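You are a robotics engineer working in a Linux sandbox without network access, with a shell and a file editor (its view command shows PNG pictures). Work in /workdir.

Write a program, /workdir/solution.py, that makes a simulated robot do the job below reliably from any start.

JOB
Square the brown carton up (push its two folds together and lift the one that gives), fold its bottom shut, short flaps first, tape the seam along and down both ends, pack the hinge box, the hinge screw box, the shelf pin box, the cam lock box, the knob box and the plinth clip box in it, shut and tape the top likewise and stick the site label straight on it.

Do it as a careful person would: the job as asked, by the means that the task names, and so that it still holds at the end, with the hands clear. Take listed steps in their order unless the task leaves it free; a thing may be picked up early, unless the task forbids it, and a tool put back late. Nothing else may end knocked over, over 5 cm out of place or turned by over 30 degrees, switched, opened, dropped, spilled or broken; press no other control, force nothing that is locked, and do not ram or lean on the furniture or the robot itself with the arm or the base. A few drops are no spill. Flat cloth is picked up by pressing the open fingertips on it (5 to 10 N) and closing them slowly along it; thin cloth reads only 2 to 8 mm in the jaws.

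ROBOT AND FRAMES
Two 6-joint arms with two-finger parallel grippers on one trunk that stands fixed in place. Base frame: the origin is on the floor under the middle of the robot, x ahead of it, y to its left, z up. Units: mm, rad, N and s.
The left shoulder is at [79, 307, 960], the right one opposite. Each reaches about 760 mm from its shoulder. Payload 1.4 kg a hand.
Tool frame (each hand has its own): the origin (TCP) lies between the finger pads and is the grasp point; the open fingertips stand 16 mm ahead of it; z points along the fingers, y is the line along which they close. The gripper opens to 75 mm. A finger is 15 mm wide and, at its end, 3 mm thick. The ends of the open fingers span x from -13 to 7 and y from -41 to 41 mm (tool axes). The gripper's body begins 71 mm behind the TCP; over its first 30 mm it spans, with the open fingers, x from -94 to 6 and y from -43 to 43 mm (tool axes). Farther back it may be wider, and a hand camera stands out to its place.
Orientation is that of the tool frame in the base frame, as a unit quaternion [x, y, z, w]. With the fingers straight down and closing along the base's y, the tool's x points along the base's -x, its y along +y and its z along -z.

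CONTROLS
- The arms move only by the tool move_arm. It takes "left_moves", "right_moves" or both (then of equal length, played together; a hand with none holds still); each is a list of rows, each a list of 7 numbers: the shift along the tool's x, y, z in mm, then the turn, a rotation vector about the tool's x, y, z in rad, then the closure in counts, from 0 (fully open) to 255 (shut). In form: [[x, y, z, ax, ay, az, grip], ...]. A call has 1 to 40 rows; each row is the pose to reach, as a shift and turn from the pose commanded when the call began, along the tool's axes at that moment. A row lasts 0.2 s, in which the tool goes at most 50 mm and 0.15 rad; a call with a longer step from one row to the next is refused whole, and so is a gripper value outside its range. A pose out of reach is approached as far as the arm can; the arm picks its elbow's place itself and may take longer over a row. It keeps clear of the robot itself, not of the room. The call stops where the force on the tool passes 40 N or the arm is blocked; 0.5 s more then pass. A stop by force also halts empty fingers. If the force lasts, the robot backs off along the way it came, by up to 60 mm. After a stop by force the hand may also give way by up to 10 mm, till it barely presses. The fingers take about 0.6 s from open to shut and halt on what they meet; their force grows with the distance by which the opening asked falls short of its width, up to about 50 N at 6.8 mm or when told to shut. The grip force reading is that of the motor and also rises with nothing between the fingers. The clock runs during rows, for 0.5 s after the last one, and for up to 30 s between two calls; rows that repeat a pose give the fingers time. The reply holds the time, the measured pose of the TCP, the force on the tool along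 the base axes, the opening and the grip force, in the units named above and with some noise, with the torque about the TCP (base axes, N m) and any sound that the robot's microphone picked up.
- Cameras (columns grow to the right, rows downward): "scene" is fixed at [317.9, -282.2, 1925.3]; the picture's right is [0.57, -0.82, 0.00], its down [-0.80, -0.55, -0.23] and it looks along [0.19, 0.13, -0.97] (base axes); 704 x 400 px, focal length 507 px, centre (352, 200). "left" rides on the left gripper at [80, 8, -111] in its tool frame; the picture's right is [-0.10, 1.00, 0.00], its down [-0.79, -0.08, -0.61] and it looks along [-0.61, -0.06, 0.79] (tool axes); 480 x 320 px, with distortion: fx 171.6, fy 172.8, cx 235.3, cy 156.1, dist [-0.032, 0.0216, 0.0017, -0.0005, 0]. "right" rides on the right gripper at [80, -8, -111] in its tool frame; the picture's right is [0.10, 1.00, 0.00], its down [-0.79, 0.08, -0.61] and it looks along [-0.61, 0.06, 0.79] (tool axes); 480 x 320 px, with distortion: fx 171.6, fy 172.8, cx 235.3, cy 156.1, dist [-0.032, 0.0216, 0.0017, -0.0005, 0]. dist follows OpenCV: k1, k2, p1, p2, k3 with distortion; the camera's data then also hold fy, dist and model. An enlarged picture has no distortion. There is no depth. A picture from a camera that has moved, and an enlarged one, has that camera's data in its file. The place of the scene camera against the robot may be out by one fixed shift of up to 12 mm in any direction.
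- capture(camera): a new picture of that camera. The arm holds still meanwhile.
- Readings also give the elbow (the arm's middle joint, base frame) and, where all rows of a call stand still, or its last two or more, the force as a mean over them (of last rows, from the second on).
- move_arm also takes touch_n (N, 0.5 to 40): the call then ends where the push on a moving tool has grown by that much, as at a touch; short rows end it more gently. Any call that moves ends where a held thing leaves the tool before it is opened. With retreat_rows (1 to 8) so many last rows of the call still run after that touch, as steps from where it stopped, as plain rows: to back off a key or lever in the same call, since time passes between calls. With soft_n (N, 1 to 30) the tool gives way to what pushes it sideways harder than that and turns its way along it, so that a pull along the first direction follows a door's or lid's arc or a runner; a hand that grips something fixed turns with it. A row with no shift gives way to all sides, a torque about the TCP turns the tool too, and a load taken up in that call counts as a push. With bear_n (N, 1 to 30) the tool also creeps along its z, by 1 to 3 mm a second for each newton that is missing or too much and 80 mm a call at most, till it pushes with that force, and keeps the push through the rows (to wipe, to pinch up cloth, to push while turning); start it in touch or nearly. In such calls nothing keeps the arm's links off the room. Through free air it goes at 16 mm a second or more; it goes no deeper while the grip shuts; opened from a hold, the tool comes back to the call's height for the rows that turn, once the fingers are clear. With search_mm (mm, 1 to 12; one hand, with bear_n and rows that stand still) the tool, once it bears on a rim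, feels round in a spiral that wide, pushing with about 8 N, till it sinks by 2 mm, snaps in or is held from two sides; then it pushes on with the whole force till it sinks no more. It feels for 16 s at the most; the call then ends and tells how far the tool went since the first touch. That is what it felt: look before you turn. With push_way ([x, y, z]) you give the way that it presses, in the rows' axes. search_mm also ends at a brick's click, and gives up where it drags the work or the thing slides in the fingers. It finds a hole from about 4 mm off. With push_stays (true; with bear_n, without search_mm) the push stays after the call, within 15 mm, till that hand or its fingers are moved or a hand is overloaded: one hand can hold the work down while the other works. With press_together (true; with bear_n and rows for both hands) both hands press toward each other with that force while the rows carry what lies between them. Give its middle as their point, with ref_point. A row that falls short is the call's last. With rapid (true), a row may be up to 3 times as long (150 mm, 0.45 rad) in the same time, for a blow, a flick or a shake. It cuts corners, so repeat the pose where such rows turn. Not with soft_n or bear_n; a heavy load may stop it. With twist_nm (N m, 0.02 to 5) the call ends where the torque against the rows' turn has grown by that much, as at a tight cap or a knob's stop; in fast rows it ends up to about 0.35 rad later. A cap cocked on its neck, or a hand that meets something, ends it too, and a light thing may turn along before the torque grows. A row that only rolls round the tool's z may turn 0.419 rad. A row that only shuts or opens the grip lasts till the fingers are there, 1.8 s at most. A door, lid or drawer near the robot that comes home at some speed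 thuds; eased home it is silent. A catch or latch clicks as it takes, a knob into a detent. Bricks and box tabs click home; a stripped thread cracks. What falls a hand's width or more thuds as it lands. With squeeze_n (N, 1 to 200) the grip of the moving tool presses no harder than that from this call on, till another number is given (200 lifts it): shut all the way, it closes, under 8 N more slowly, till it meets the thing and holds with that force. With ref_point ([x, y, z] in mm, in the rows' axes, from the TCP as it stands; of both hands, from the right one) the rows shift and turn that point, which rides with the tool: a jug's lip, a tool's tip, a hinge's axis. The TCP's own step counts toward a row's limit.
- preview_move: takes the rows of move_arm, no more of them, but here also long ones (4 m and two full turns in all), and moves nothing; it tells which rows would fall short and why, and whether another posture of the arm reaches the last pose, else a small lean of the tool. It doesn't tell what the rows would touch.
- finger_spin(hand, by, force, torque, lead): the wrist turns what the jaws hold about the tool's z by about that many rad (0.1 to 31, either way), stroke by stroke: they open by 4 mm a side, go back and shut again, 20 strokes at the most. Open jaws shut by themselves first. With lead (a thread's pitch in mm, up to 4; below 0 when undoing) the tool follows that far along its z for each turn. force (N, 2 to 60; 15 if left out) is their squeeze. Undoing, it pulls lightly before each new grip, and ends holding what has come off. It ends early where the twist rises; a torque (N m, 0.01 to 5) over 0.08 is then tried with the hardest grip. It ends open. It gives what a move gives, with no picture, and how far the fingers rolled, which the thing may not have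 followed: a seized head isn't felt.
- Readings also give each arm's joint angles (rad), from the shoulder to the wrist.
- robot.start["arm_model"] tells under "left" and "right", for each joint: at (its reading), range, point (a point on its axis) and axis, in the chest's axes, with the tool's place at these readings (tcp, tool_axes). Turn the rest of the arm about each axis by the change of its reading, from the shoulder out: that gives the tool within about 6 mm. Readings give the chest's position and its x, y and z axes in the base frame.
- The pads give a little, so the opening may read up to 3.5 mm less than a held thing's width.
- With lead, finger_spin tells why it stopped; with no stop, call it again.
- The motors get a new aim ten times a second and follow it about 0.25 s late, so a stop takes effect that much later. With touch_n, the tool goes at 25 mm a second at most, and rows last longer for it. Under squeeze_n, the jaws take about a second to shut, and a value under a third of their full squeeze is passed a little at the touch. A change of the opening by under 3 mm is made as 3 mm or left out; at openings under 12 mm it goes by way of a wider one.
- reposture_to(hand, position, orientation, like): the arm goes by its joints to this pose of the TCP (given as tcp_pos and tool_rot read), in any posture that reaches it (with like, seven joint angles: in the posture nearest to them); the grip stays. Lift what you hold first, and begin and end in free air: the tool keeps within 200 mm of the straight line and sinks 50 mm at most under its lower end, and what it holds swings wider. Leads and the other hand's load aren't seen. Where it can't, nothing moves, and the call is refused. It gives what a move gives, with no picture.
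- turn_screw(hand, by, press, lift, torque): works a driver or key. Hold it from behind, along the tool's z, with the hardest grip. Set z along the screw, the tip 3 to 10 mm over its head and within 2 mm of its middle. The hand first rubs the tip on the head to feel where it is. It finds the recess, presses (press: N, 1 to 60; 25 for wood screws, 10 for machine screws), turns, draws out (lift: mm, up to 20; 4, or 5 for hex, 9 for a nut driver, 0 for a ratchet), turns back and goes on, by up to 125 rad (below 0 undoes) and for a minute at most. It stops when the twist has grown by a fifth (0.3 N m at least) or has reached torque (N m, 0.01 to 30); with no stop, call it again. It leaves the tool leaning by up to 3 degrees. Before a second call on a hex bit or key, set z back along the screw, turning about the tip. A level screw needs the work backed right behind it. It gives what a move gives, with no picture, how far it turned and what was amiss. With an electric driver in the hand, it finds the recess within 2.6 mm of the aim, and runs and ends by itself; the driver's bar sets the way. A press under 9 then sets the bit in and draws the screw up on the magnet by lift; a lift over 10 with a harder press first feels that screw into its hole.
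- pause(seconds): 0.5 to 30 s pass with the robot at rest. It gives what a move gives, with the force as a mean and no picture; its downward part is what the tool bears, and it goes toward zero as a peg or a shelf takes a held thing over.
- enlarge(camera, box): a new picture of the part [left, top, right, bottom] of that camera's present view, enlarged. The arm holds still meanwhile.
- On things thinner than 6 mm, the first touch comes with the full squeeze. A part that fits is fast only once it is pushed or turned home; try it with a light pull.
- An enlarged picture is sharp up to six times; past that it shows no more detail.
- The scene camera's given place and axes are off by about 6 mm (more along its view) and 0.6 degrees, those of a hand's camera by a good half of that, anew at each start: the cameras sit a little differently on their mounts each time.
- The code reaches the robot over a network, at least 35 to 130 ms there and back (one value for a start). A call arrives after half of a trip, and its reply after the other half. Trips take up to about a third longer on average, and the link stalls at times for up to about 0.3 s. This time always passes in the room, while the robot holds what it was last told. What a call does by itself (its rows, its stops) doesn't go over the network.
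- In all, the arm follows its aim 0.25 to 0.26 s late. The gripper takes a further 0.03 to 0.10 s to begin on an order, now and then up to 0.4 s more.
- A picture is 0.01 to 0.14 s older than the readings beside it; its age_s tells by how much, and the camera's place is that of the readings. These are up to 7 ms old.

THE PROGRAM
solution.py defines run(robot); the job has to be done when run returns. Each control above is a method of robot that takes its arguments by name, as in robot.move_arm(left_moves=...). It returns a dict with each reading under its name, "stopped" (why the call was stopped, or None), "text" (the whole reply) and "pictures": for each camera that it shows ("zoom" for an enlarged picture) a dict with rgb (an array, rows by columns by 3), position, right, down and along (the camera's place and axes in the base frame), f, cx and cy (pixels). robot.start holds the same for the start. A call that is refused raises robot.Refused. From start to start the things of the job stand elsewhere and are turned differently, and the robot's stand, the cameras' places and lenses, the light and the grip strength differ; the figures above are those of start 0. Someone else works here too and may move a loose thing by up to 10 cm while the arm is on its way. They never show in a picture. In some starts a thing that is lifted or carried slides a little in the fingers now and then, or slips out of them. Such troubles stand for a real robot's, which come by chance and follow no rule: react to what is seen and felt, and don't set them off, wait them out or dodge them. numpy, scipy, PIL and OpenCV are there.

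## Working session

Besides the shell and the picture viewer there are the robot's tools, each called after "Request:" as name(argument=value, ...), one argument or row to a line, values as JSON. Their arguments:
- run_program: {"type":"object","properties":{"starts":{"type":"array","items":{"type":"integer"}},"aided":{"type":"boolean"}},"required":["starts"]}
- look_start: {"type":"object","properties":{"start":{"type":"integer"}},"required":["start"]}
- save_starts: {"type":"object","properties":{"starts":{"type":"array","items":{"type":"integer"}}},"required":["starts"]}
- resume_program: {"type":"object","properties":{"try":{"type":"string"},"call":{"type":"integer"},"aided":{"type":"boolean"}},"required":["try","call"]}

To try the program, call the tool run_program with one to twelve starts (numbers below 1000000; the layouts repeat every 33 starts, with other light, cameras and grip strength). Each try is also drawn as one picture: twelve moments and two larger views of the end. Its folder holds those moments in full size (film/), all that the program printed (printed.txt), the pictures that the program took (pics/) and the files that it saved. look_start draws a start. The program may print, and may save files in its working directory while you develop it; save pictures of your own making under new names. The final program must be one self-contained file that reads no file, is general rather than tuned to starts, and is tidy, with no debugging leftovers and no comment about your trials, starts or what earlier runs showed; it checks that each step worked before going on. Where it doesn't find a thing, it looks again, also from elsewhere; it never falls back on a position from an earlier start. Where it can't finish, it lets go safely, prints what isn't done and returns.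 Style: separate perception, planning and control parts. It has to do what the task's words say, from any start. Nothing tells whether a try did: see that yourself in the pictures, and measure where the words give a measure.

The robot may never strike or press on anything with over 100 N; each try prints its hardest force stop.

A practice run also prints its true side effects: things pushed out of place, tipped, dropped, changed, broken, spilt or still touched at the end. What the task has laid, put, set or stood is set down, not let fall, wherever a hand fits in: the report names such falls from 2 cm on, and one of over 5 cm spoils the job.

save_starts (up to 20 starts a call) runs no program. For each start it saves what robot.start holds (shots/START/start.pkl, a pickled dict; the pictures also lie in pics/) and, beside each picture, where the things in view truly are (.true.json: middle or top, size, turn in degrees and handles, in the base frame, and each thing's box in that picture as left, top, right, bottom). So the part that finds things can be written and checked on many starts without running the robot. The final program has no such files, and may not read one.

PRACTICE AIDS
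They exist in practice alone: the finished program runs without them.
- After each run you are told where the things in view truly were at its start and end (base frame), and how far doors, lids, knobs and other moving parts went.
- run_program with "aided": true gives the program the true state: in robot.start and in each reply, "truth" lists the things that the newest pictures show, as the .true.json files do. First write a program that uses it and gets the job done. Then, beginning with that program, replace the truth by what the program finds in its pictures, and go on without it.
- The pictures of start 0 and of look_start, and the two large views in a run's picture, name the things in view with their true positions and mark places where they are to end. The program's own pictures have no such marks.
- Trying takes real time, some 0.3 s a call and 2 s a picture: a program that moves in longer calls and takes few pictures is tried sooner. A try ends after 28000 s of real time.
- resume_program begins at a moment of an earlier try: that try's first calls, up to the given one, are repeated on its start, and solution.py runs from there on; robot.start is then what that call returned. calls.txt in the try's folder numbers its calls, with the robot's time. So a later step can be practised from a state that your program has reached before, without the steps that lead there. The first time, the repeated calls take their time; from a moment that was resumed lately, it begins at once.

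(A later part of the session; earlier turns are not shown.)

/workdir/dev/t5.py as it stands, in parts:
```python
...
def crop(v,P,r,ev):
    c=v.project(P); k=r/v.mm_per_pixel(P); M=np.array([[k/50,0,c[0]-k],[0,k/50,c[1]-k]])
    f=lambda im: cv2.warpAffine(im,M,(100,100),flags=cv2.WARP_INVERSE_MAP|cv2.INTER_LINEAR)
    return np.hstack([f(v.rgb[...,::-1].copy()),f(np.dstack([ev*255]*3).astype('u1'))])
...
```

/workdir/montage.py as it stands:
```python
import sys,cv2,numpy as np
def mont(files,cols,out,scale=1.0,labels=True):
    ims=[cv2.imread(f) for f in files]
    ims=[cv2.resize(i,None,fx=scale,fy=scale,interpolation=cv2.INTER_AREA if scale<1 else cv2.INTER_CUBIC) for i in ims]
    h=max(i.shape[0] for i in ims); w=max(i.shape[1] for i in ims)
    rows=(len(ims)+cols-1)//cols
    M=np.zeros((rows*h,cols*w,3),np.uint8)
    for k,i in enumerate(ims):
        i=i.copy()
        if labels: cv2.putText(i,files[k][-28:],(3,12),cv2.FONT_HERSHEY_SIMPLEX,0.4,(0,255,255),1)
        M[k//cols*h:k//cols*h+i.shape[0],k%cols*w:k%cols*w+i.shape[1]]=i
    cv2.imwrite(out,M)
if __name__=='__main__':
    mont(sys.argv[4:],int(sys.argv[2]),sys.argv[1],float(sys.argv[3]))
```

View /tmp/ends0.png

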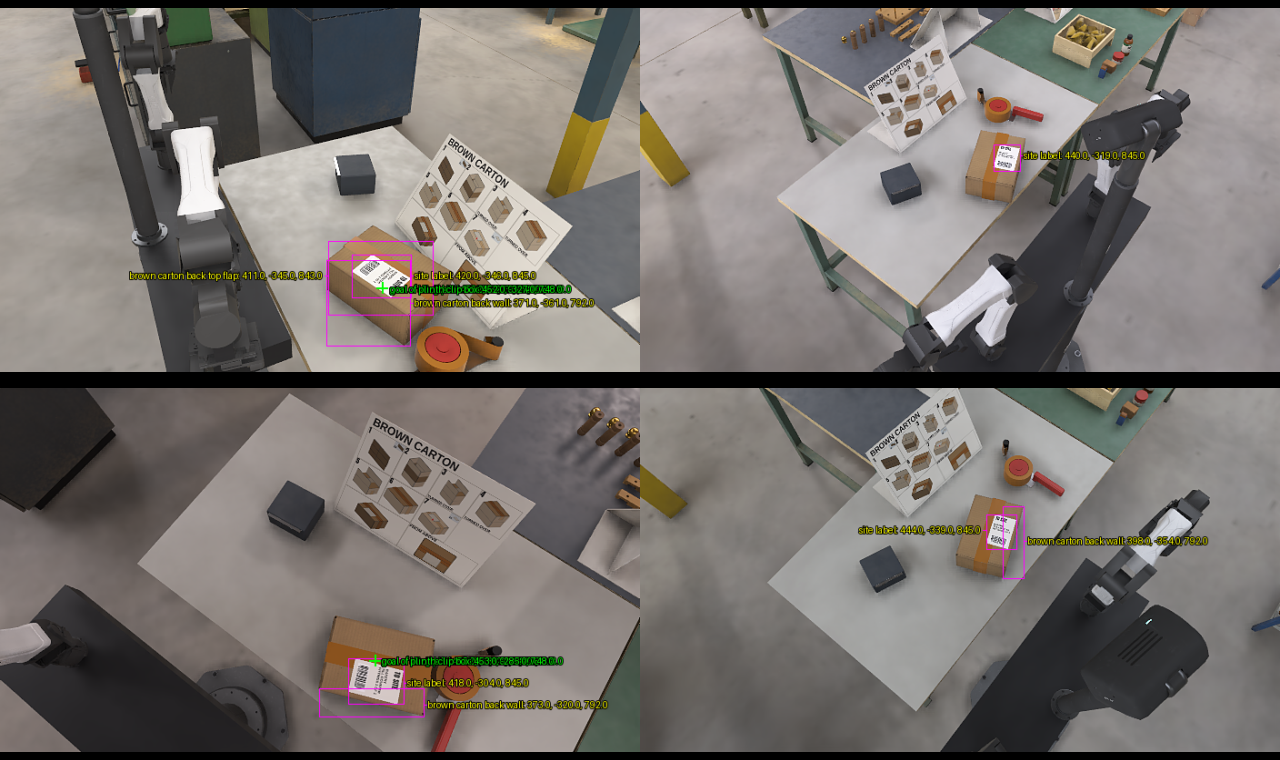

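View /tmp/ends1.png

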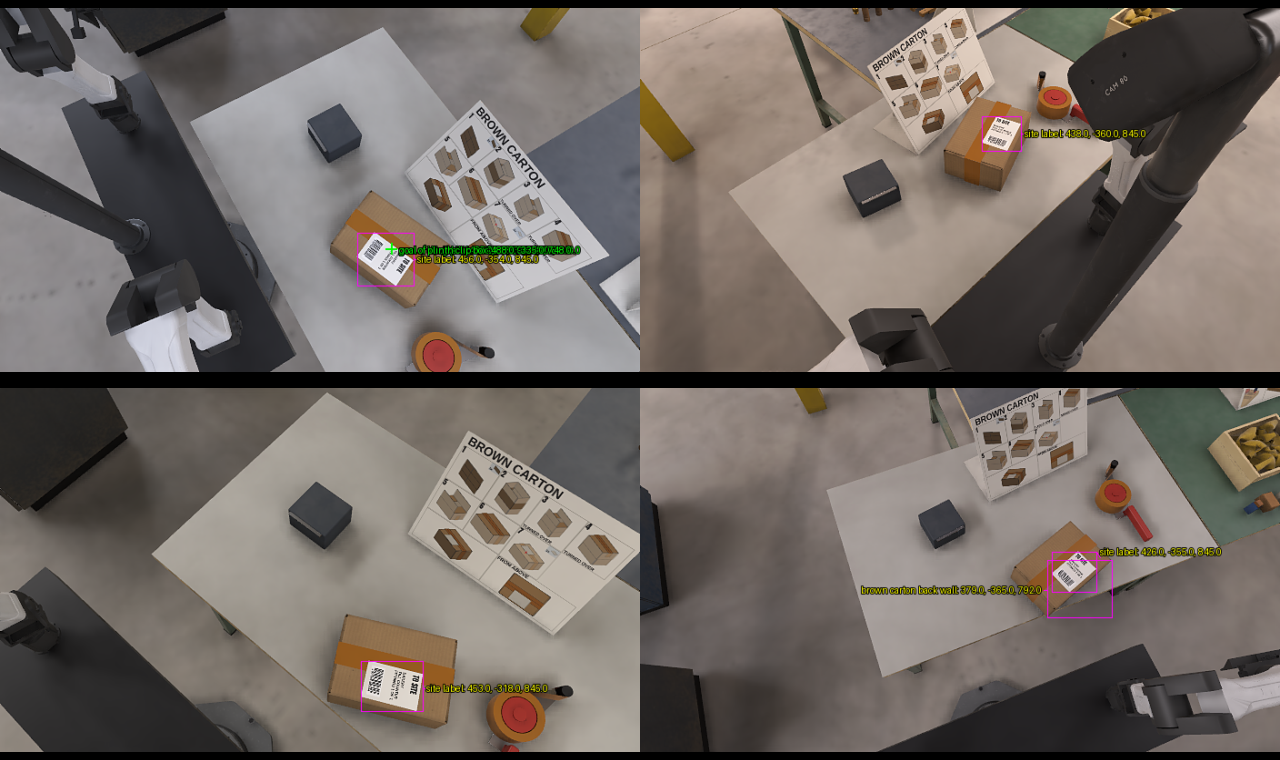

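Request:
run_program(
  starts=[164,165,166,167,168,169,170,171],
)

```text
start 164: the program ran to its end; ended at 1025 s after 626 calls; force stops 0; side effects: none; picture: runs/137_start164/film.png
truly, at the start (base frame, mm): brown carton middle [356.0, -118.0, 742.0], turned -97.0 degrees; hinge box middle [337.0, 229.0, 758.0], turned 131.0 degrees; brown carton inside top [312.0, -113.0, 828.0], turned -97.0 degrees; hinge screw box middle [284.0, 63.0, 756.0], turned 54.0 degrees; shelf pin box middle [356.0, 335.0, 754.0], turned -176.0 degrees; cam lock box middle [454.0, 270.0, 757.0], turned 77.0 degrees; knob box middle [441.0, 162.0, 759.0], turned -76.0 degrees; plinth clip box middle [415.0, 64.0, 757.0], turned -105.0 degrees; site label middle [543.0, 121.0, 815.0], turned -82.0 degrees; brown carton left bottom flap middle [271.0, -73.0, 749.0], turned to 0.0 degrees (shut 90.0, open 0.0); brown carton left wall middle [360.0, -83.0, 749.0], turned to 2.0 degrees (shut 90.0, open 0.0); brown carton front bottom flap middle [263.0, -107.0, 742.0], turned to 0.0 degrees (shut 90.0, open 0.0); brown carton left top flap middle [450.0, -94.0, 749.0], turned to 0.0 degrees (shut 90.0, open 0.0); brown carton back wall middle [336.0, -287.0, 752.0], turned to 178.0 degrees (shut 90.0, open 0.0); brown carton back bottom flap middle [242.0, -276.0, 752.0], turned to 0.0 degrees (shut 90.0, open 0.0); brown carton front top flap middle [449.0, -130.0, 742.0], turned to 0.0 degrees (shut 90.0, open 0.0)
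truly, at the end (base frame, mm): brown carton middle [582.0, -223.0, 792.0], turned -66.0 degrees; hinge box middle [501.0, -334.0, 765.0], turned 23.0 degrees; brown carton inside top [502.0, -258.0, 748.0], turned -66.0 degrees; hinge screw box middle [564.0, -316.0, 763.0], turned -156.0 degrees; shelf pin box middle [473.0, -267.0, 759.0], turned 26.0 degrees; cam lock box middle [528.0, -247.0, 762.0], turned 24.0 degrees; knob box middle [536.0, -264.0, 799.0], turned -155.0 degrees; plinth clip box middle [475.0, -278.0, 797.0], turned -157.0 degrees; site label middle [471.0, -277.0, 845.0], turned -156.0 degrees
truly, parts that move: brown carton left bottom flap turns from 90 (shut) to 0 (open) degrees: 0 at the start, 0 to 163.2 on the way, 89.7 at the end; brown carton left wall turns from 90 (shut) to 0 (open) degrees: 2 at the start, 2 to 135 on the way, 89.4 at the end; brown carton front bottom flap turns from 90 (shut) to 0 (open) degrees: 0 at the start, -1.2 to 90.3 on the way, 90 at the end; brown carton left top flap turns from 90 (shut) to 0 (open) degrees: 0 at the start, -1.4 to 161.9 on the way, 89.9 at the end; brown carton back wall turns from 90 (shut) to 0 (open) degrees: 178 at the start, 45 to 178 on the way, 90.6 at the end; brown carton back bottom flap turns from 90 (shut) to 0 (open) degrees: 0 at the start, -1.5 to 90.3 on the way, 90 at the end; brown carton front top flap turns from 90 (shut) to 0 (open) degrees: 0 at the start, -2.5 to 90.3 on the way, 90.2 at the end; brown carton back top flap turns from 90 (shut) to 0 (open) degrees: 0 at the start, -1 to 90.3 on the way, 90.2 at the end
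The carton is packed, taped and labelled.

start 165: the program ran to its end; ended at 972 s after 599 calls; force stops 0; side effects: none; picture: runs/137_start165/film.png
truly, at the start (base frame, mm): hinge box middle [407.0, 112.0, 758.0], turned -112.0 degrees; brown carton inside top [500.0, -270.0, 828.0], turned -90.0 degrees; hinge screw box middle [386.0, -28.0, 756.0], turned 164.0 degrees; shelf pin box middle [461.0, -96.0, 754.0], turned -159.0 degrees; cam lock box middle [628.0, 78.0, 757.0], turned -86.0 degrees; knob box middle [531.0, 67.0, 759.0], turned -2.0 degrees; plinth clip box middle [542.0, -88.0, 757.0], turned -89.0 degrees; site label middle [665.0, -25.0, 815.0], turned -90.0 degrees; brown carton left bottom flap middle [455.0, -235.0, 749.0], turned to 0.0 degrees (shut 90.0, open 0.0); brown carton front bottom flap middle [451.0, -270.0, 742.0], turned to 0.0 degrees (shut 90.0, open 0.0); brown carton back bottom flap middle [451.0, -440.0, 752.0], turned to 0.0 degrees (shut 90.0, open 0.0); brown carton left wall middle [545.0, -235.0, 749.0], turned to 2.0 degrees (shut 90.0, open 0.0); brown carton back wall middle [545.0, -440.0, 752.0], turned to 178.0 degrees (shut 90.0, open 0.0); brown carton left top flap middle [635.0, -235.0, 749.0], turned to 0.0 degrees (shut 90.0, open 0.0); brown carton front top flap middle [639.0, -270.0, 742.0], turned to 0.0 degrees (shut 90.0, open 0.0); brown carton back top flap middle [639.0, -440.0, 752.0], turned to 0.0 degrees (shut 90.0, open 0.0)
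truly, at the end (base frame, mm): hinge box middle [480.0, -380.0, 765.0], turned -157.0 degrees; hinge screw box middle [543.0, -360.0, 763.0], turned 24.0 degrees; shelf pin box middle [450.0, -313.0, 757.0], turned -155.0 degrees; cam lock box middle [503.0, -293.0, 762.0], turned -154.0 degrees; knob box middle [450.0, -327.0, 798.0], turned -157.0 degrees; plinth clip box middle [511.0, -310.0, 797.0], turned -153.0 degrees; site label middle [449.0, -324.0, 845.0], turned -156.0 degrees
truly, parts that move: brown carton left bottom flap turns from 90 (shut) to 0 (open) degrees: 0 at the start, 0 to 163.2 on the way, 89.7 at the end; brown carton front bottom flap turns from 90 (shut) to 0 (open) degrees: 0 at the start, -1.3 to 90.3 on the way, 90 at the end; brown carton back bottom flap turns from 90 (shut) to 0 (open) degrees: 0 at the start, -2.5 to 90.3 on the way, 90 at the end; brown carton left wall turns from 90 (shut) to 0 (open) degrees: 2 at the start, 2 to 135 on the way, 89.5 at the end; brown carton back wall turns from 90 (shut) to 0 (open) degrees: 178 at the start, 45 to 178 on the way, 90.5 at the end; brown carton left top flap turns from 90 (shut) to 0 (open) degrees: 0 at the start, -1.5 to 161.8 on the way, 89.9 at the end; brown carton front top flap turns from 90 (shut) to 0 (open) degrees: 0 at the start, -1.9 to 90.3 on the way, 90.2 at the end; brown carton back top flap turns from 90 (shut) to 0 (open) degrees: 0 at the start, -0.7 to 90.3 on the way, 90.2 at the end
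Trying again, since stopped in row 3 (right hand): the held thing left the tool; the commanded pose is now the measured one.
Trying again, since stopped in row 7 (right hand): the held thing left the tool; the commanded pose is now the measured one.
Stopped, since the tape gun is not to be seen. Not done: put the tape gun back, take the hands away.

start 166: the program ran to its end; ended at 1053 s after 623 calls; force stops 0; side effects: none; picture: runs/137_start166/film.png
truly, at the start (base frame, mm): brown carton middle [385.0, -95.0, 742.0], turned -93.0 degrees; hinge box middle [336.0, 270.0, 758.0], turned -89.0 degrees; brown carton inside top [340.0, -92.0, 828.0], turned -93.0 degrees; hinge screw box middle [264.0, 112.0, 756.0], turned 108.0 degrees; shelf pin box middle [404.0, 91.0, 754.0], turned -110.0 degrees; cam lock box middle [299.0, 385.0, 757.0], turned -45.0 degrees; knob box middle [438.0, 189.0, 759.0], turned 79.0 degrees; plinth clip box middle [453.0, 321.0, 757.0], turned -178.0 degrees; site label middle [574.0, 140.0, 815.0], turned -70.0 degrees; brown carton left bottom flap middle [297.0, -55.0, 749.0], turned to 0.0 degrees (shut 90.0, open 0.0); brown carton front bottom flap middle [291.0, -90.0, 742.0], turned to 0.0 degrees (shut 90.0, open 0.0); brown carton left wall middle [387.0, -60.0, 749.0], turned to 2.0 degrees (shut 90.0, open 0.0); brown carton left top flap middle [476.0, -64.0, 749.0], turned to 0.0 degrees (shut 90.0, open 0.0); brown carton front top flap middle [479.0, -100.0, 742.0], turned to 0.0 degrees (shut 90.0, open 0.0); brown carton back bottom flap middle [282.0, -260.0, 752.0], turned to 0.0 degrees (shut 90.0, open 0.0); brown carton back wall middle [376.0, -264.0, 752.0], turned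 to 178.0 degrees (shut 90.0, open 0.0)
truly, at the end (base frame, mm): brown carton middle [595.0, -251.0, 792.0], turned -70.0 degrees; hinge box middle [507.0, -355.0, 765.0], turned -161.0 degrees; brown carton inside top [513.0, -280.0, 748.0], turned -70.0 degrees; hinge screw box middle [572.0, -342.0, 763.0], turned 20.0 degrees; shelf pin box middle [486.0, -284.0, 759.0], turned 23.0 degrees; cam lock box middle [541.0, -270.0, 762.0], turned -159.0 degrees; knob box middle [484.0, -301.0, 799.0], turned 20.0 degrees; plinth clip box middle [547.0, -287.0, 797.0], turned 21.0 degrees; site label middle [478.0, -299.0, 845.0], turned -166.0 degrees
truly, parts that move: brown carton left bottom flap turns from 90 (shut) to 0 (open) degrees: 0 at the start, 0 to 163.9 on the way, 89.7 at the end; brown carton front bottom flap turns from 90 (shut) to 0 (open) degrees: 0 at the start, -1.5 to 90.3 on the way, 90 at the end; brown carton left wall turns from 90 (shut) to 0 (open) degrees: 2 at the start, 2 to 135 on the way, 89.4 at the end; brown carton left top flap turns from 90 (shut) to 0 (open) degrees: 0 at the start, -1.4 to 163.9 on the way, 89.9 at the end; brown carton front top flap turns from 90 (shut) to 0 (open) degrees: 0 at the start, -1.8 to 90.3 on the way, 90.2 at the end; brown carton back bottom flap turns from 90 (shut) to 0 (open) degrees: 0 at the start, -3.3 to 90.3 on the way, 90 at the end; brown carton back wall turns from 90 (shut) to 0 (open) degrees: 178 at the start, 45 to 178 on the way, 90.6 at the end; brown carton right bottom flap turns from 90 (shut) to 0 (open) degrees: -0 at the start, -0 to 166.9 on the way, 89.7 at the end
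Not done well: the label is 5 degrees askew or reaches over an edge.
The carton is packed, taped and labelled.

start 167: the program ran to its end; ended at 1006 s after 583 calls; force stops 0; side effects: none; picture: runs/137_start167/film.png
truly, at the start (base frame, mm): brown carton middle [481.0, -240.0, 742.0], turned -76.0 degrees; hinge box middle [548.0, 54.0, 758.0], turned -91.0 degrees; brown carton inside top [437.0, -250.0, 828.0], turned -76.0 degrees; hinge screw box middle [421.0, 53.0, 756.0], turned 4.0 degrees; shelf pin box middle [445.0, -51.0, 754.0], turned 4.0 degrees; cam lock box middle [676.0, 164.0, 757.0], turned 67.0 degrees; knob box middle [525.0, 242.0, 759.0], turned 78.0 degrees; plinth clip box middle [547.0, -47.0, 757.0], turned 71.0 degrees; site label middle [668.0, 19.0, 815.0], turned -98.0 degrees; brown carton left bottom flap middle [385.0, -227.0, 749.0], turned to 0.0 degrees (shut 90.0, open 0.0); brown carton front bottom flap middle [389.0, -262.0, 742.0], turned to 0.0 degrees (shut 90.0, open 0.0); brown carton left wall middle [472.0, -205.0, 749.0], turned to 2.0 degrees (shut 90.0, open 0.0); brown carton left top flap middle [560.0, -184.0, 749.0], turned to 0.0 degrees (shut 90.0, open 0.0); brown carton front top flap middle [572.0, -218.0, 742.0], turned to 0.0 degrees (shut 90.0, open 0.0); brown carton back bottom flap middle [429.0, -427.0, 752.0], turned to 0.0 degrees (shut 90.0, open 0.0); brown carton back wall middle [521.0, -405.0, 752.0], turned to 178.0 degrees (shut 90.0, open 0.0)
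truly, at the end (base frame, mm): brown carton middle [572.0, -281.0, 792.0], turned -66.0 degrees; hinge box middle [491.0, -392.0, 765.0], turned -157.0 degrees; brown carton inside top [492.0, -316.0, 748.0], turned -66.0 degrees; hinge screw box middle [553.0, -372.0, 763.0], turned -157.0 degrees; shelf pin box middle [463.0, -325.0, 757.0], turned -155.0 degrees; cam lock box middle [528.0, -322.0, 799.0], turned 24.0 degrees; knob box middle [514.0, -306.0, 764.0], turned 25.0 degrees; plinth clip box middle [464.0, -337.0, 795.0], turned 24.0 degrees; site label middle [458.0, -335.0, 845.0], turned -157.0 degrees
truly, parts that move: brown carton left bottom flap turns from 90 (shut) to 0 (open) degrees: 0 at the start, 0 to 163.2 on the way, 89.7 at the end; brown carton front bottom flap turns from 90 (shut) to 0 (open) degrees: 0 at the start, -2.6 to 90.3 on the way, 90 at the end; brown carton left wall turns from 90 (shut) to 0 (open) degrees: 2 at the start, 2 to 135 on the way, 89.4 at the end; brown carton left top flap turns from 90 (shut) to 0 (open) degrees: 0 at the start, -1.4 to 162.8 on the way, 89.9 at the end; brown carton front top flap turns from 90 (shut) to 0 (open) degrees: 0 at the start, -2.4 to 90.3 on the way, 90.2 at the end; brown carton back bottom flap turns from 90 (shut) to 0 (open) degrees: 0 at the start, -5.2 to 90.3 on the way, 90 at the end; brown carton back wall turns from 90 (shut) to 0 (open) degrees: 178 at the start, 45 to 178 on the way, 90.6 at the end; brown carton right bottom flap turns from 90 (shut) to 0 (open) degrees: -0 at the start, -0 to 167.3 on the way, 89.7 at the end
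Trying again, since the cam lock box is not where it was.
The carton is packed, taped and labelled.

start 168: the program ran to its end; ended at 948 s after 602 calls; force stops 0; side effects: none; picture: runs/137_start168/film.png
truly, at the start (base frame, mm): brown carton middle [518.0, -265.0, 742.0], turned -86.0 degrees; hinge box middle [443.0, 200.0, 758.0], turned -129.0 degrees; brown carton inside top [473.0, -268.0, 828.0], turned -86.0 degrees; hinge screw box middle [398.0, 26.0, 756.0], turned -151.0 degrees; shelf pin box middle [428.0, -93.0, 754.0], turned -96.0 degrees; cam lock box middle [556.0, 168.0, 757.0], turned -64.0 degrees; knob box middle [546.0, 57.0, 759.0], turned -117.0 degrees; plinth clip box middle [525.0, -75.0, 757.0], turned -117.0 degrees; site label middle [726.0, -72.0, 815.0], turned -62.0 degrees; brown carton left bottom flap middle [426.0, -236.0, 749.0], turned to 0.0 degrees (shut 90.0, open 0.0); brown carton front bottom flap middle [424.0, -271.0, 742.0], turned to 0.0 degrees (shut 90.0, open 0.0); brown carton left wall middle [516.0, -230.0, 749.0], turned to 2.0 degrees (shut 90.0, open 0.0); brown carton back bottom flap middle [436.0, -441.0, 752.0], turned to 0.0 degrees (shut 90.0, open 0.0); brown carton left top flap middle [605.0, -224.0, 749.0], turned to 0.0 degrees (shut 90.0, open 0.0); brown carton front top flap middle [611.0, -259.0, 742.0], turned to 0.0 degrees (shut 90.0, open 0.0); brown carton back wall middle [529.0, -434.0, 752.0], turned to 178.0 degrees (shut 90.0, open 0.0)
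truly, at the end (base frame, mm): brown carton middle [555.0, -284.0, 792.0], turned -67.0 degrees; hinge box middle [472.0, -394.0, 765.0], turned -158.0 degrees; hinge screw box middle [538.0, -379.0, 763.0], turned 22.0 degrees; shelf pin box middle [448.0, -324.0, 759.0], turned -155.0 degrees; cam lock box middle [502.0, -303.0, 762.0], turned -156.0 degrees; knob box middle [449.0, -337.0, 799.0], turned -158.0 degrees; plinth clip box middle [508.0, -320.0, 797.0], turned -155.0 degrees; site label middle [435.0, -334.0, 845.0], turned 24.0 degrees; brown carton back wall middle [395.0, -353.0, 792.0], turned to 90.5 degrees (shut 90.0, open 0.0)
truly, parts that move: brown carton left bottom flap turns from 90 (shut) to 0 (open) degrees: 0 at the start, 0 to 164.9 on the way, 89.7 at the end; brown carton front bottom flap turns from 90 (shut) to 0 (open) degrees: 0 at the start, -1.4 to 90.3 on the way, 90 at the end; brown carton left wall turns from 90 (shut) to 0 (open) degrees: 2 at the start, 2 to 135 on the way, 89.5 at the end; brown carton back bottom flap turns from 90 (shut) to 0 (open) degrees: 0 at the start, -1.8 to 90.3 on the way, 90 at the end; brown carton left top flap turns from 90 (shut) to 0 (open) degrees: 0 at the start, -1.4 to 164.1 on the way, 89.9 at the end; brown carton front top flap turns from 90 (shut) to 0 (open) degrees: 0 at the start, -1.8 to 90.3 on the way, 90.2 at the end; brown carton back wall turns from 90 (shut) to 0 (open) degrees: 178 at the start, 45 to 178 on the way, 90.5 at the end; brown carton back top flap turns from 90 (shut) to 0 (open) degrees: 0 at the start, -0.6 to 90.3 on the way, 90.2 at the end
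Trying again, since the cam lock box is not where it was.
The carton is packed, taped and labelled.

start 169: the program ran to its end; ended at 1003 s after 587 calls; force stops 0; side effects: none; picture: runs/137_start169/film.png
truly, at the start (base frame, mm): brown carton middle [477.0, -218.0, 742.0], turned -90.0 degrees; hinge box middle [575.0, 232.0, 758.0], turned 59.0 degrees; brown carton inside top [432.0, -218.0, 828.0], turned -90.0 degrees; hinge screw box middle [467.0, 20.0, 756.0], turned 159.0 degrees; shelf pin box middle [348.0, 40.0, 754.0], turned 98.0 degrees; cam lock box middle [464.0, 226.0, 757.0], turned 9.0 degrees; knob box middle [354.0, 206.0, 759.0], turned 80.0 degrees; plinth clip box middle [454.0, 121.0, 757.0], turned -38.0 degrees; site label middle [616.0, 72.0, 815.0], turned -103.0 degrees; brown carton left bottom flap middle [387.0, -183.0, 749.0], turned to 0.0 degrees (shut 90.0, open 0.0); brown carton front bottom flap middle [383.0, -218.0, 742.0], turned to 0.0 degrees (shut 90.0, open 0.0); brown carton left wall middle [477.0, -183.0, 749.0], turned to 2.0 degrees (shut 90.0, open 0.0); brown carton back bottom flap middle [383.0, -388.0, 752.0], turned to 0.0 degrees (shut 90.0, open 0.0); brown carton right bottom flap middle [387.0, -424.0, 745.0], turned to -0.0 degrees (shut 90.0, open 0.0); brown carton back wall middle [477.0, -388.0, 752.0], turned to 178.0 degrees (shut 90.0, open 0.0); brown carton left top flap middle [567.0, -183.0, 749.0], turned to 0.0 degrees (shut 90.0, open 0.0)
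truly, at the end (base frame, mm): brown carton middle [557.0, -263.0, 792.0], turned -66.0 degrees; hinge screw box middle [542.0, -356.0, 763.0], turned 24.0 degrees; shelf pin box middle [451.0, -306.0, 757.0], turned 24.0 degrees; cam lock box middle [504.0, -286.0, 762.0], turned -154.0 degrees; knob box middle [451.0, -317.0, 797.0], turned 22.0 degrees; plinth clip box middle [511.0, -304.0, 797.0], turned -154.0 degrees; site label middle [446.0, -318.0, 845.0], turned -155.0 degrees
truly, parts that move: brown carton left bottom flap turns from 90 (shut) to 0 (open) degrees: 0 at the start, 0 to 165.8 on the way, 89.7 at the end; brown carton front bottom flap turns from 90 (shut) to 0 (open) degrees: 0 at the start, -1.5 to 90.3 on the way, 90 at the end; brown carton left wall turns from 90 (shut) to 0 (open) degrees: 2 at the start, 2 to 135 on the way, 89.6 at the end; brown carton back bottom flap turns from 90 (shut) to 0 (open) degrees: 0 at the start, -4.2 to 90.3 on the way, 90 at the end; brown carton right bottom flap turns from 90 (shut) to 0 (open) degrees: -0 at the start, -0 to 166.9 on the way, 89.7 at the end; brown carton back wall turns from 90 (shut) to 0 (open) degrees: 178 at the start, 45 to 178 on the way, 90.4 at the end; brown carton left top flap turns from 90 (shut) to 0 (open) degrees: 0 at the start, -1.5 to 163.8 on the way, 89.9 at the end; brown carton front top flap turns from 90 (shut) to 0 (open) degrees: 0 at the start, -1.8 to 90.3 on the way, 90.2 at the end
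The carton is packed, taped and labelled.

start 170: the program ran to its end; ended at 955 s after 591 calls; force stops 0; side effects: none; picture: runs/137_start170/film.png
truly, at the start (base frame, mm): brown carton middle [491.0, -179.0, 742.0], turned -87.0 degrees; hinge box middle [349.0, 276.0, 758.0], turned 18.0 degrees; brown carton inside top [446.0, -181.0, 828.0], turned -87.0 degrees; hinge screw box middle [313.0, 66.0, 756.0], turned 134.0 degrees; shelf pin box middle [443.0, 217.0, 754.0], turned -127.0 degrees; cam lock box middle [551.0, 259.0, 757.0], turned -156.0 degrees; knob box middle [423.0, 130.0, 759.0], turned -94.0 degrees; plinth clip box middle [450.0, 45.0, 757.0], turned 151.0 degrees; site label middle [556.0, 46.0, 815.0], turned -104.0 degrees; brown carton left bottom flap middle [399.0, -149.0, 749.0], turned to 0.0 degrees (shut 90.0, open 0.0); brown carton front bottom flap middle [397.0, -184.0, 742.0], turned to 0.0 degrees (shut 90.0, open 0.0); brown carton left wall middle [489.0, -144.0, 749.0], turned to 2.0 degrees (shut 90.0, open 0.0); label feeder middle [582.0, 40.0, 777.0], turned -104.0 degrees; brown carton back bottom flap middle [406.0, -354.0, 752.0], turned to 0.0 degrees (shut 90.0, open 0.0); brown carton left top flap middle [579.0, -139.0, 749.0], turned to 0.0 degrees (shut 90.0, open 0.0); brown carton front top flap middle [585.0, -174.0, 742.0], turned to 0.0 degrees (shut 90.0, open 0.0)
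truly, at the end (base frame, mm): brown carton middle [583.0, -273.0, 792.0], turned -66.0 degrees; hinge box middle [506.0, -384.0, 765.0], turned 24.0 degrees; brown carton inside top [504.0, -308.0, 748.0], turned -66.0 degrees; hinge screw box middle [567.0, -362.0, 763.0], turned 25.0 degrees; shelf pin box middle [477.0, -316.0, 759.0], turned -152.0 degrees; cam lock box middle [531.0, -294.0, 762.0], turned -154.0 degrees; knob box middle [478.0, -328.0, 799.0], turned -157.0 degrees; plinth clip box middle [537.0, -311.0, 797.0], turned -154.0 degrees; site label middle [473.0, -326.0, 845.0], turned -156.0 degrees
truly, parts that move: brown carton left bottom flap turns from 90 (shut) to 0 (open) degrees: 0 at the start, 0 to 164.8 on the way, 89.7 at the end; brown carton front bottom flap turns from 90 (shut) to 0 (open) degrees: 0 at the start, -1.6 to 90.3 on the way, 90 at the end; brown carton left wall turns from 90 (shut) to 0 (open) degrees: 2 at the start, 2 to 135 on the way, 89.6 at the end; brown carton back bottom flap turns from 90 (shut) to 0 (open) degrees: 0 at the start, -4.9 to 90.3 on the way, 90 at the end; brown carton left top flap turns from 90 (shut) to 0 (open) degrees: 0 at the start, -1.5 to 164 on the way, 89.9 at the end; brown carton front top flap turns from 90 (shut) to 0 (open) degrees: 0 at the start, -2.2 to 90.3 on the way, 90.2 at the end; brown carton back wall turns from 90 (shut) to 0 (open) degrees: 178 at the start, 45 to 178 on the way, 90.4 at the end; brown carton back top flap turns from 90 (shut) to 0 (open) degrees: 0 at the start, -0.6 to 90.3 on the way, 90.2 at the end
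Trying again, since the hinge screw box is not where it was.
The carton is packed, taped and labelled.

start 171: the program ran to its end; ended at 942 s after 579 calls; force stops 0; side effects: none; picture: runs/137_start171/film.png
truly, at the start (base frame, mm): brown carton middle [459.0, -214.0, 742.0], turned -100.0 degrees; hinge box middle [340.0, 280.0, 758.0], turned -74.0 degrees; brown carton inside top [415.0, -207.0, 828.0], turned -100.0 degrees; hinge screw box middle [466.0, 150.0, 756.0], turned -168.0 degrees; shelf pin box middle [394.0, 94.0, 754.0], turned 2.0 degrees; cam lock box middle [480.0, 8.0, 757.0], turned 107.0 degrees; knob box middle [643.0, 168.0, 759.0], turned 159.0 degrees; plinth clip box middle [318.0, 107.0, 757.0], turned 102.0 degrees; site label middle [610.0, 3.0, 815.0], turned -55.0 degrees; brown carton left bottom flap middle [376.0, -164.0, 749.0], turned to 0.0 degrees (shut 90.0, open 0.0); brown carton front bottom flap middle [366.0, -198.0, 742.0], turned to 0.0 degrees (shut 90.0, open 0.0); brown carton left wall middle [465.0, -179.0, 749.0], turned to 2.0 degrees (shut 90.0, open 0.0); brown carton back bottom flap middle [338.0, -366.0, 752.0], turned to 0.0 degrees (shut 90.0, open 0.0); brown carton left top flap middle [553.0, -195.0, 749.0], turned to 0.0 degrees (shut 90.0, open 0.0); brown carton back wall middle [430.0, -382.0, 752.0], turned to 178.0 degrees (shut 90.0, open 0.0); brown carton front top flap middle [551.0, -230.0, 742.0], turned to 0.0 degrees (shut 90.0, open 0.0)
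truly, at the end (base frame, mm): brown carton middle [557.0, -269.0, 792.0], turned -66.0 degrees; hinge box middle [477.0, -376.0, 765.0], turned -158.0 degrees; brown carton inside top [478.0, -304.0, 748.0], turned -66.0 degrees; hinge screw box middle [542.0, -361.0, 763.0], turned -157.0 degrees; shelf pin box middle [448.0, -310.0, 759.0], turned -154.0 degrees; cam lock box middle [504.0, -292.0, 762.0], turned 26.0 degrees; knob box middle [510.0, -306.0, 799.0], turned -154.0 degrees; plinth clip box middle [451.0, -322.0, 797.0], turned 25.0 degrees; site label middle [440.0, -324.0, 845.0], turned -157.0 degrees
truly, parts that move: brown carton left bottom flap turns from 90 (shut) to 0 (open) degrees: 0 at the start, 0 to 165.5 on the way, 89.7 at the end; brown carton front bottom flap turns from 90 (shut) to 0 (open) degrees: 0 at the start, -1.3 to 90.3 on the way, 90 at the end; brown carton left wall turns from 90 (shut) to 0 (open) degrees: 2 at the start, 2 to 135 on the way, 89.8 at the end; brown carton back bottom flap turns from 90 (shut) to 0 (open) degrees: 0 at the start, -4.3 to 90.3 on the way, 90 at the end; brown carton left top flap turns from 90 (shut) to 0 (open) degrees: 0 at the start, -1.4 to 164.2 on the way, 90 at the end; brown carton back wall turns from 90 (shut) to 0 (open) degrees: 178 at the start, 45 to 178 on the way, 90.2 at the end; brown carton front top flap turns from 90 (shut) to 0 (open) degrees: 0 at the start, -1.9 to 90.3 on the way, 90.2 at the end; brown carton back top flap turns from 90 (shut) to 0 (open) degrees: 0 at the start, -0.9 to 90.3 on the way, 90.2 at the end
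The carton is packed, taped and labelled.
```

```bash
cd /workdir; cat callpics.py; tail -30 runs/137_start165/calls.txt | tr '\n' ';'; ls runs/137_start165/pics | tail -24 | tr '\n' ' '; python3 -c "
from PIL import Image
im=Image.open('runs/137_start165/film.png'); print(im.size); im.crop((0,610,im.size[0],im.size[1])).save('/tmp/a.png')"
```

```text
import sys,glob,subprocess
run=sys.argv[1]; calls=list(map(int,sys.argv[2:]))
en=[int(l.split()[0]) for l in open(f'/workdir/runs/{run}/calls.txt') if 'enlarge' in l]
pics=sorted(glob.glob(f'/workdir/runs/{run}/pics/*_zoom.png'))
m=dict(zip(en,pics)); print(len(en),len(pics))
fs=[m[c] for c in calls if c in m]; print(fs)
subprocess.run(['python3','/workdir/montage.py','/tmp/m.png','3','0.8',*fs])
570 930.5 s move_arm;571 932.3 s move_arm;572 933.5 s move_arm;573 935.7 s move_arm;574 936.5 s move_arm;575 938.3 s move_arm;576 940.0 s move_arm;577 940.1 s enlarge;578 940.2 s enlarge;579 940.2 s enlarge;580 940.4 s enlarge;581 940.6 s enlarge;582 940.6 s enlarge;583 945.7 s move_arm;584 946.5 s reposture_to;585 950.3 s move_arm;586 951.0 s move_arm;587 951.8 s reposture_to;588 951.9 s enlarge;589 956.4 s move_arm;590 958.8 s move_arm;591 959.6 s move_arm;592 959.7 s enlarge;593 959.8 s enlarge;594 961.0 s move_arm;595 962.8 s move_arm;596 964.6 s move_arm;597 965.6 s move_arm;598 969.6 s move_arm;599 972.0 s move_arm;619_zoom.json 619_zoom.png 621_zoom.json 621_zoom.png 622_zoom.json 622_zoom.png 630_zoom.json 630_zoom.png 631_zoom.json 631_zoom.png 632_zoom.json 632_zoom.png 633_zoom.json 633_zoom.png 634_zoom.json 634_zoom.png 635_zoom.json 635_zoom.png 641_zoom.json 641_zoom.png 645_zoom.json 645_zoom.png 646_zoom.json 646_zoom.png (1280, 1000)
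```

View /tmp/a.png

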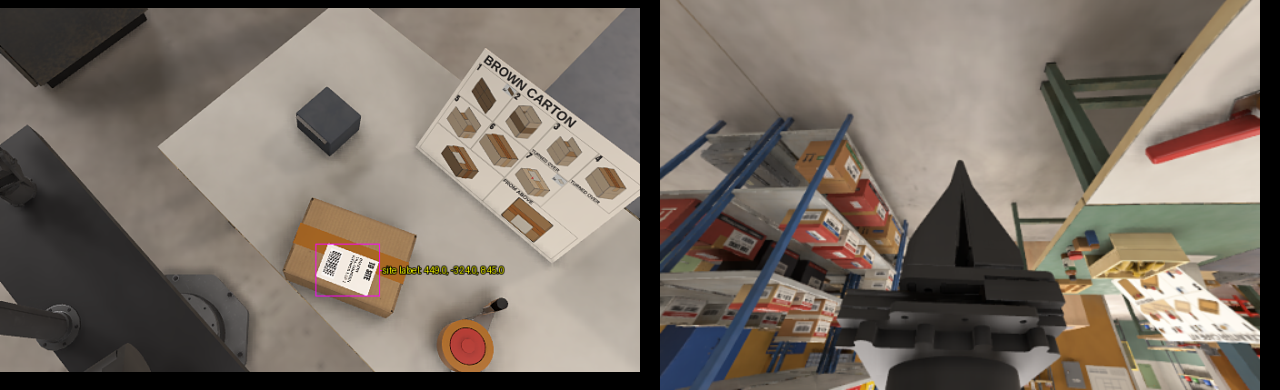

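```bash
cd /workdir/dev; sed -n 329,495p e_things.py
```

```text
class Gun(Thing):
    """The tape gun, lying on its plate; x runs from its handle to its head."""

    MIDDLE_HEIGHT, HANDLE_Y = 30.0, -20.0
    ROLL, ROLL_RADIUS, ROLLER = vec(31.5, 5, 30), 53.0, vec(136, -55.5, 30)
    WEIGHT, BALANCE = 4.6, vec(10, 0, 30)
    width = 22.0
    colours = ("scarlet", "amber")
    spacing, grid, vaguest, height_doubt = 6.0, 4.0, 2.5, 4.0
    strays, turns = 330, np.arange(-180, 180, 9) * DEG

    def __init__(self):
        roll = np.vstack([ring(self.ROLL_RADIUS, 24) + self.ROLL + EZ * z for z in (-24, 24.5)])
        super().__init__("tape gun", [roll, cuboid((-156, -31, 18), (-31, -9, 45))])

    @classmethod
    def load(cls, place):
        """The gun as the load of a hand in whose tool frame it has this place."""
        balls = [balls_at(ring(26, 6) + cls.ROLL, 33), balls_at([cls.ROLLER + EZ * z for z in (-16, 0, 16)], 14),
                 [(100, -35, 22, 20)], balls_at([(x, cls.HANDLE_Y, 30) for x in range(-50, -150, -30)], 18)]
        return Load(placed(place, np.vstack(balls)), cls.WEIGHT, place @ cls.BALANCE)

    @classmethod
    def in_hand(cls, view, place):
        """The gun's place in the tool frame, going by its red hub in a view that is given in that frame.

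        From the place given it may have turned about the pads and slid along itself.
        """
        hub, red = ring(35.5, 24) + cls.ROLL + EZ * 26, view.rgb[..., 0] + np.float32(1)

        def slid(values):
            return Pose(np.zeros(3), turn(EY, values[2])) @ place.stepped((*values[:2], 0))

        fit = fit_shape([(view, view.likeness("scarlet") * red / ndimage.maximum_filter(red, 15))],
                        lambda values: [slid(values) @ hub], np.zeros(3), (10, 4, 0.2), (25, 16, 10, 6, 3), 3.0)
        log('   held', fit.values[:2], fit.values[2] / DEG, fit.agreement, 'roller', place.inv() @ slid(fit.values) @ cls.ROLLER - cls.ROLLER)  # dev
        return slid(fit.values) if fit.agreement > 0.5 else place

    def blocks(self):
        return [Block(self.place, (-158, -32, 0), (-20, 0, 46)), Block(self.place, (-20, -45, 0), (82, 57, 58)),
                Block(self.place, (80, -70, 0), (150, -20, 58))]


class Label(Thing):
    """The site label on its feeder; x runs along it, away from its free end."""

    HEIGHT = 75.0
    FEEDER = (-34, -61, 0), (86, 61, 75)
    PINCH, FREE_LENGTH = vec(-39, 0, 75), 94.0
    width, enough = 0.5, 0.5

    def __init__(self):
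        super().__init__("site label", [cuboid((-57, -38, self.HEIGHT), (57, 38, self.HEIGHT + 0.3))])

    def evidence(self, view):
        """White paper, with its print filled in."""
        red, blue, light = view.tone
        paper = ramp(light, -0.45, 0.15) * ramp(np.hypot(red, blue), 0.25, 0.15)
        size = 2 * round(3.0 / view.mm_per_pixel(view.at_height(view.size / 2, 800))) + 1
        return cv2.morphologyEx(paper.astype(np.float32), cv2.MORPH_CLOSE, np.ones((min(size, 21),) * 2, np.uint8))

    def blocks(self):
        return [Block(self.place, (-57, -38, 70), (0, 38, 76))]

    @staticmethod
    def droop(pitch):
        """The slope (degrees) at which it hangs from fingers of this pitch."""
        return pitch + 14 * math.cos(pitch * DEG)

    def load(self, place):
        """The label as the load of a hand in whose tool frame it has this place."""
        centres = [self.PINCH + (x, y, -x / 2) for x in (20, 60) for y in (-20, 20)]
        return Load(placed(place, balls_at(centres, 28)), 0.01)


class HangingLabel(Label):
    """The label as it hangs in a curve from fingers of some pitch."""

    enough, vaguest, height_doubt = 0.7, 5.0, 2.0

    def __init__(self, place, pitch):
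        super().__init__()
        self.place, self.shape = place, []
        start = Pose(self.PINCH, turn(EY, pitch * DEG)) @ (-18, 0, 0)
        for length, bend in ((28, 0), (32, 12), (54, 18)):
            strip = Pose(start, turn(EY, (pitch + bend * math.cos(pitch * DEG)) * DEG))
            self.shape.append(strip @ cuboid((0, -38, 0), (length, 38, 0.3)))
            start = strip @ (length, 0, 0)

    def sights(self, views):
        """Only from above does it stand out against what is behind it."""
        above = self.corners()[:, 2].max() + 60
        return super().sights([view for view in views if view.pose.p[2] > above] or views)


class Card(Thing):
    """The leaning instruction card, known by its brown drawings; x points to its back."""

    LEAN = Pose((0, 0, 0), turn(EY, 27 * DEG))
    DRAWINGS = ((148, 226), (49, 234), (-52, 237), (-151, 239),
                (148, 142), (49, 145), (-52, 135), (100, 53), (-102, 49))
    grid = 4.0

    def __init__(self):
        disc = Pose.aimed((0, 0, 0), EX, EY) @ ring(28)
        super().__init__("instruction card", [self.LEAN @ (disc + (0, y, z)) for y, z in self.DRAWINGS])

    def evidence(self, view):
        red, blue, _ = view.tone
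        return (ramp(red, 0.02, 0.06) * ramp(blue, -0.03, -0.09)).astype(np.float32)

    def blocks(self):
        return [Block(self.place @ self.LEAN, (-5, -215, 0), (60, 215, 302))]


def table_colour(views, height):
    """The colour of the table: the commonest light grey where the work lies."""
    colours = []
    for view in views:
        pixels = view.project(plane_grid(Pose((500, -170, height)), (130, 420), 6))
        colours.append(sample(view.rgb, pixels)[sample(view.hidden, pixels, 1.0) < 0.1].astype(float))
    colours = np.vstack(colours)
    return np.median(colours[(np.ptp(colours, axis=1) < 0.27 * colours.max(1)) & (colours.max(1) > 60)], 0)


def table_edge(views, height, things):
    """The x of the table's near edge: the line, near the nearest thing, at which plain table ends in most views."""
    nearest = min(thing.corners()[:, 0].min() + 35 * isinstance(thing, Carton) for thing in things)
    points = plane_grid(Pose((nearest - 45, -150, height)), (55, 450), 2)
    steps = np.zeros(points.shape[1])
    for view in views:
        pixels, hidden = view.project(points), view.hidden.copy()
        for thing in things:
            fill_hull(hidden, view.project(thing.corners()))
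        red, blue, light = tone = np.array([sample(part.astype(np.float32), pixels) for part in view.tone])
        plain = ndimage.minimum_filter1d(sample(hidden, pixels, 1.0) < 0.1, 9, axis=1)
        plain &= np.roll((np.hypot(red, blue) < 0.08) & (np.abs(light) < 0.4), -5, axis=1)
        change = np.sum(np.clip(ndimage.gaussian_filter1d(tone, 1.0, axis=2, order=1), -0.03, 0.03) * plain, 1)
        steps += np.sqrt(np.linalg.norm(change, axis=0))
    return points[0, np.argmax(steps), 0]


class World:
    """What is known of the table and the things on it."""

    def __init__(self):
        self.height, self.edge, self.leftmost = TABLE_HEIGHT, 170.0, 0.0
        self.carton, self.gun, self.label, self.card = Carton(), Gun(), Label(), Card()
        self.boxes = [(DarkBox if "black" in kind else Box)(*kind) for kind in Box.KINDS]
        self.surveyed = False

    def things(self):
        things = (self.carton, self.gun, self.label, self.card, *self.boxes)
        return [thing for thing in things if thing.place and thing.loose]

    def loose_boxes(self):
        return [box for box in self.boxes if box.loose]

    def blocks(self, *without):
        """Everything that the arms have to keep clear of; before the survey, all that might be there."""
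        table, names = Pose((0, 0, self.height)), [thing.name for thing in without]
        blocks = [Block(table, (170, -1100, -60), (1100, 700, 0 if self.surveyed else 95)), *STAND]
        if self.label.place:
            blocks += [Block(self.label.home, *Label.FEEDER)]
        if not self.card.place:
            blocks += [Block(table, (580, -600, 0), (1000, 150, 280))]
        return blocks + [block for thing in self.things() if thing.name not in names for block in thing.blocks()]
```

```bash
cd /workdir; sed -n 555,572p runs/137_start165/calls.txt | tr '\n' ';'; python3 callpics.py 137_start165 566 568 569 577 578 579 580 581 582 588 592 593
```

```text
555 887.5 s enlarge;556 896.5 s move_arm;557 905.0 s move_arm;558 913.7 s move_arm;559 922.0 s move_arm;560 925.8 s move_arm;561 925.9 s enlarge;562 926.0 s enlarge;563 926.0 s enlarge;564 926.3 s enlarge;565 926.4 s enlarge;566 926.5 s enlarge;567 928.5 s move_arm;568 928.6 s enlarge;569 928.7 s enlarge;570 930.5 s move_arm;571 932.3 s move_arm;572 933.5 s move_arm;216 216
['/workdir/runs/137_start165/pics/619_zoom.png', '/workdir/runs/137_start165/pics/621_zoom.png', '/workdir/runs/137_start165/pics/622_zoom.png', '/workdir/runs/137_start165/pics/630_zoom.png', '/workdir/runs/137_start165/pics/631_zoom.png', '/workdir/runs/137_start165/pics/632_zoom.png', '/workdir/runs/137_start165/pics/633_zoom.png', '/workdir/runs/137_start165/pics/634_zoom.png', '/workdir/runs/137_start165/pics/635_zoom.png', '/workdir/runs/137_start165/pics/641_zoom.png', '/workdir/runs/137_start165/pics/645_zoom.png', '/workdir/runs/137_start165/pics/646_zoom.png']
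```

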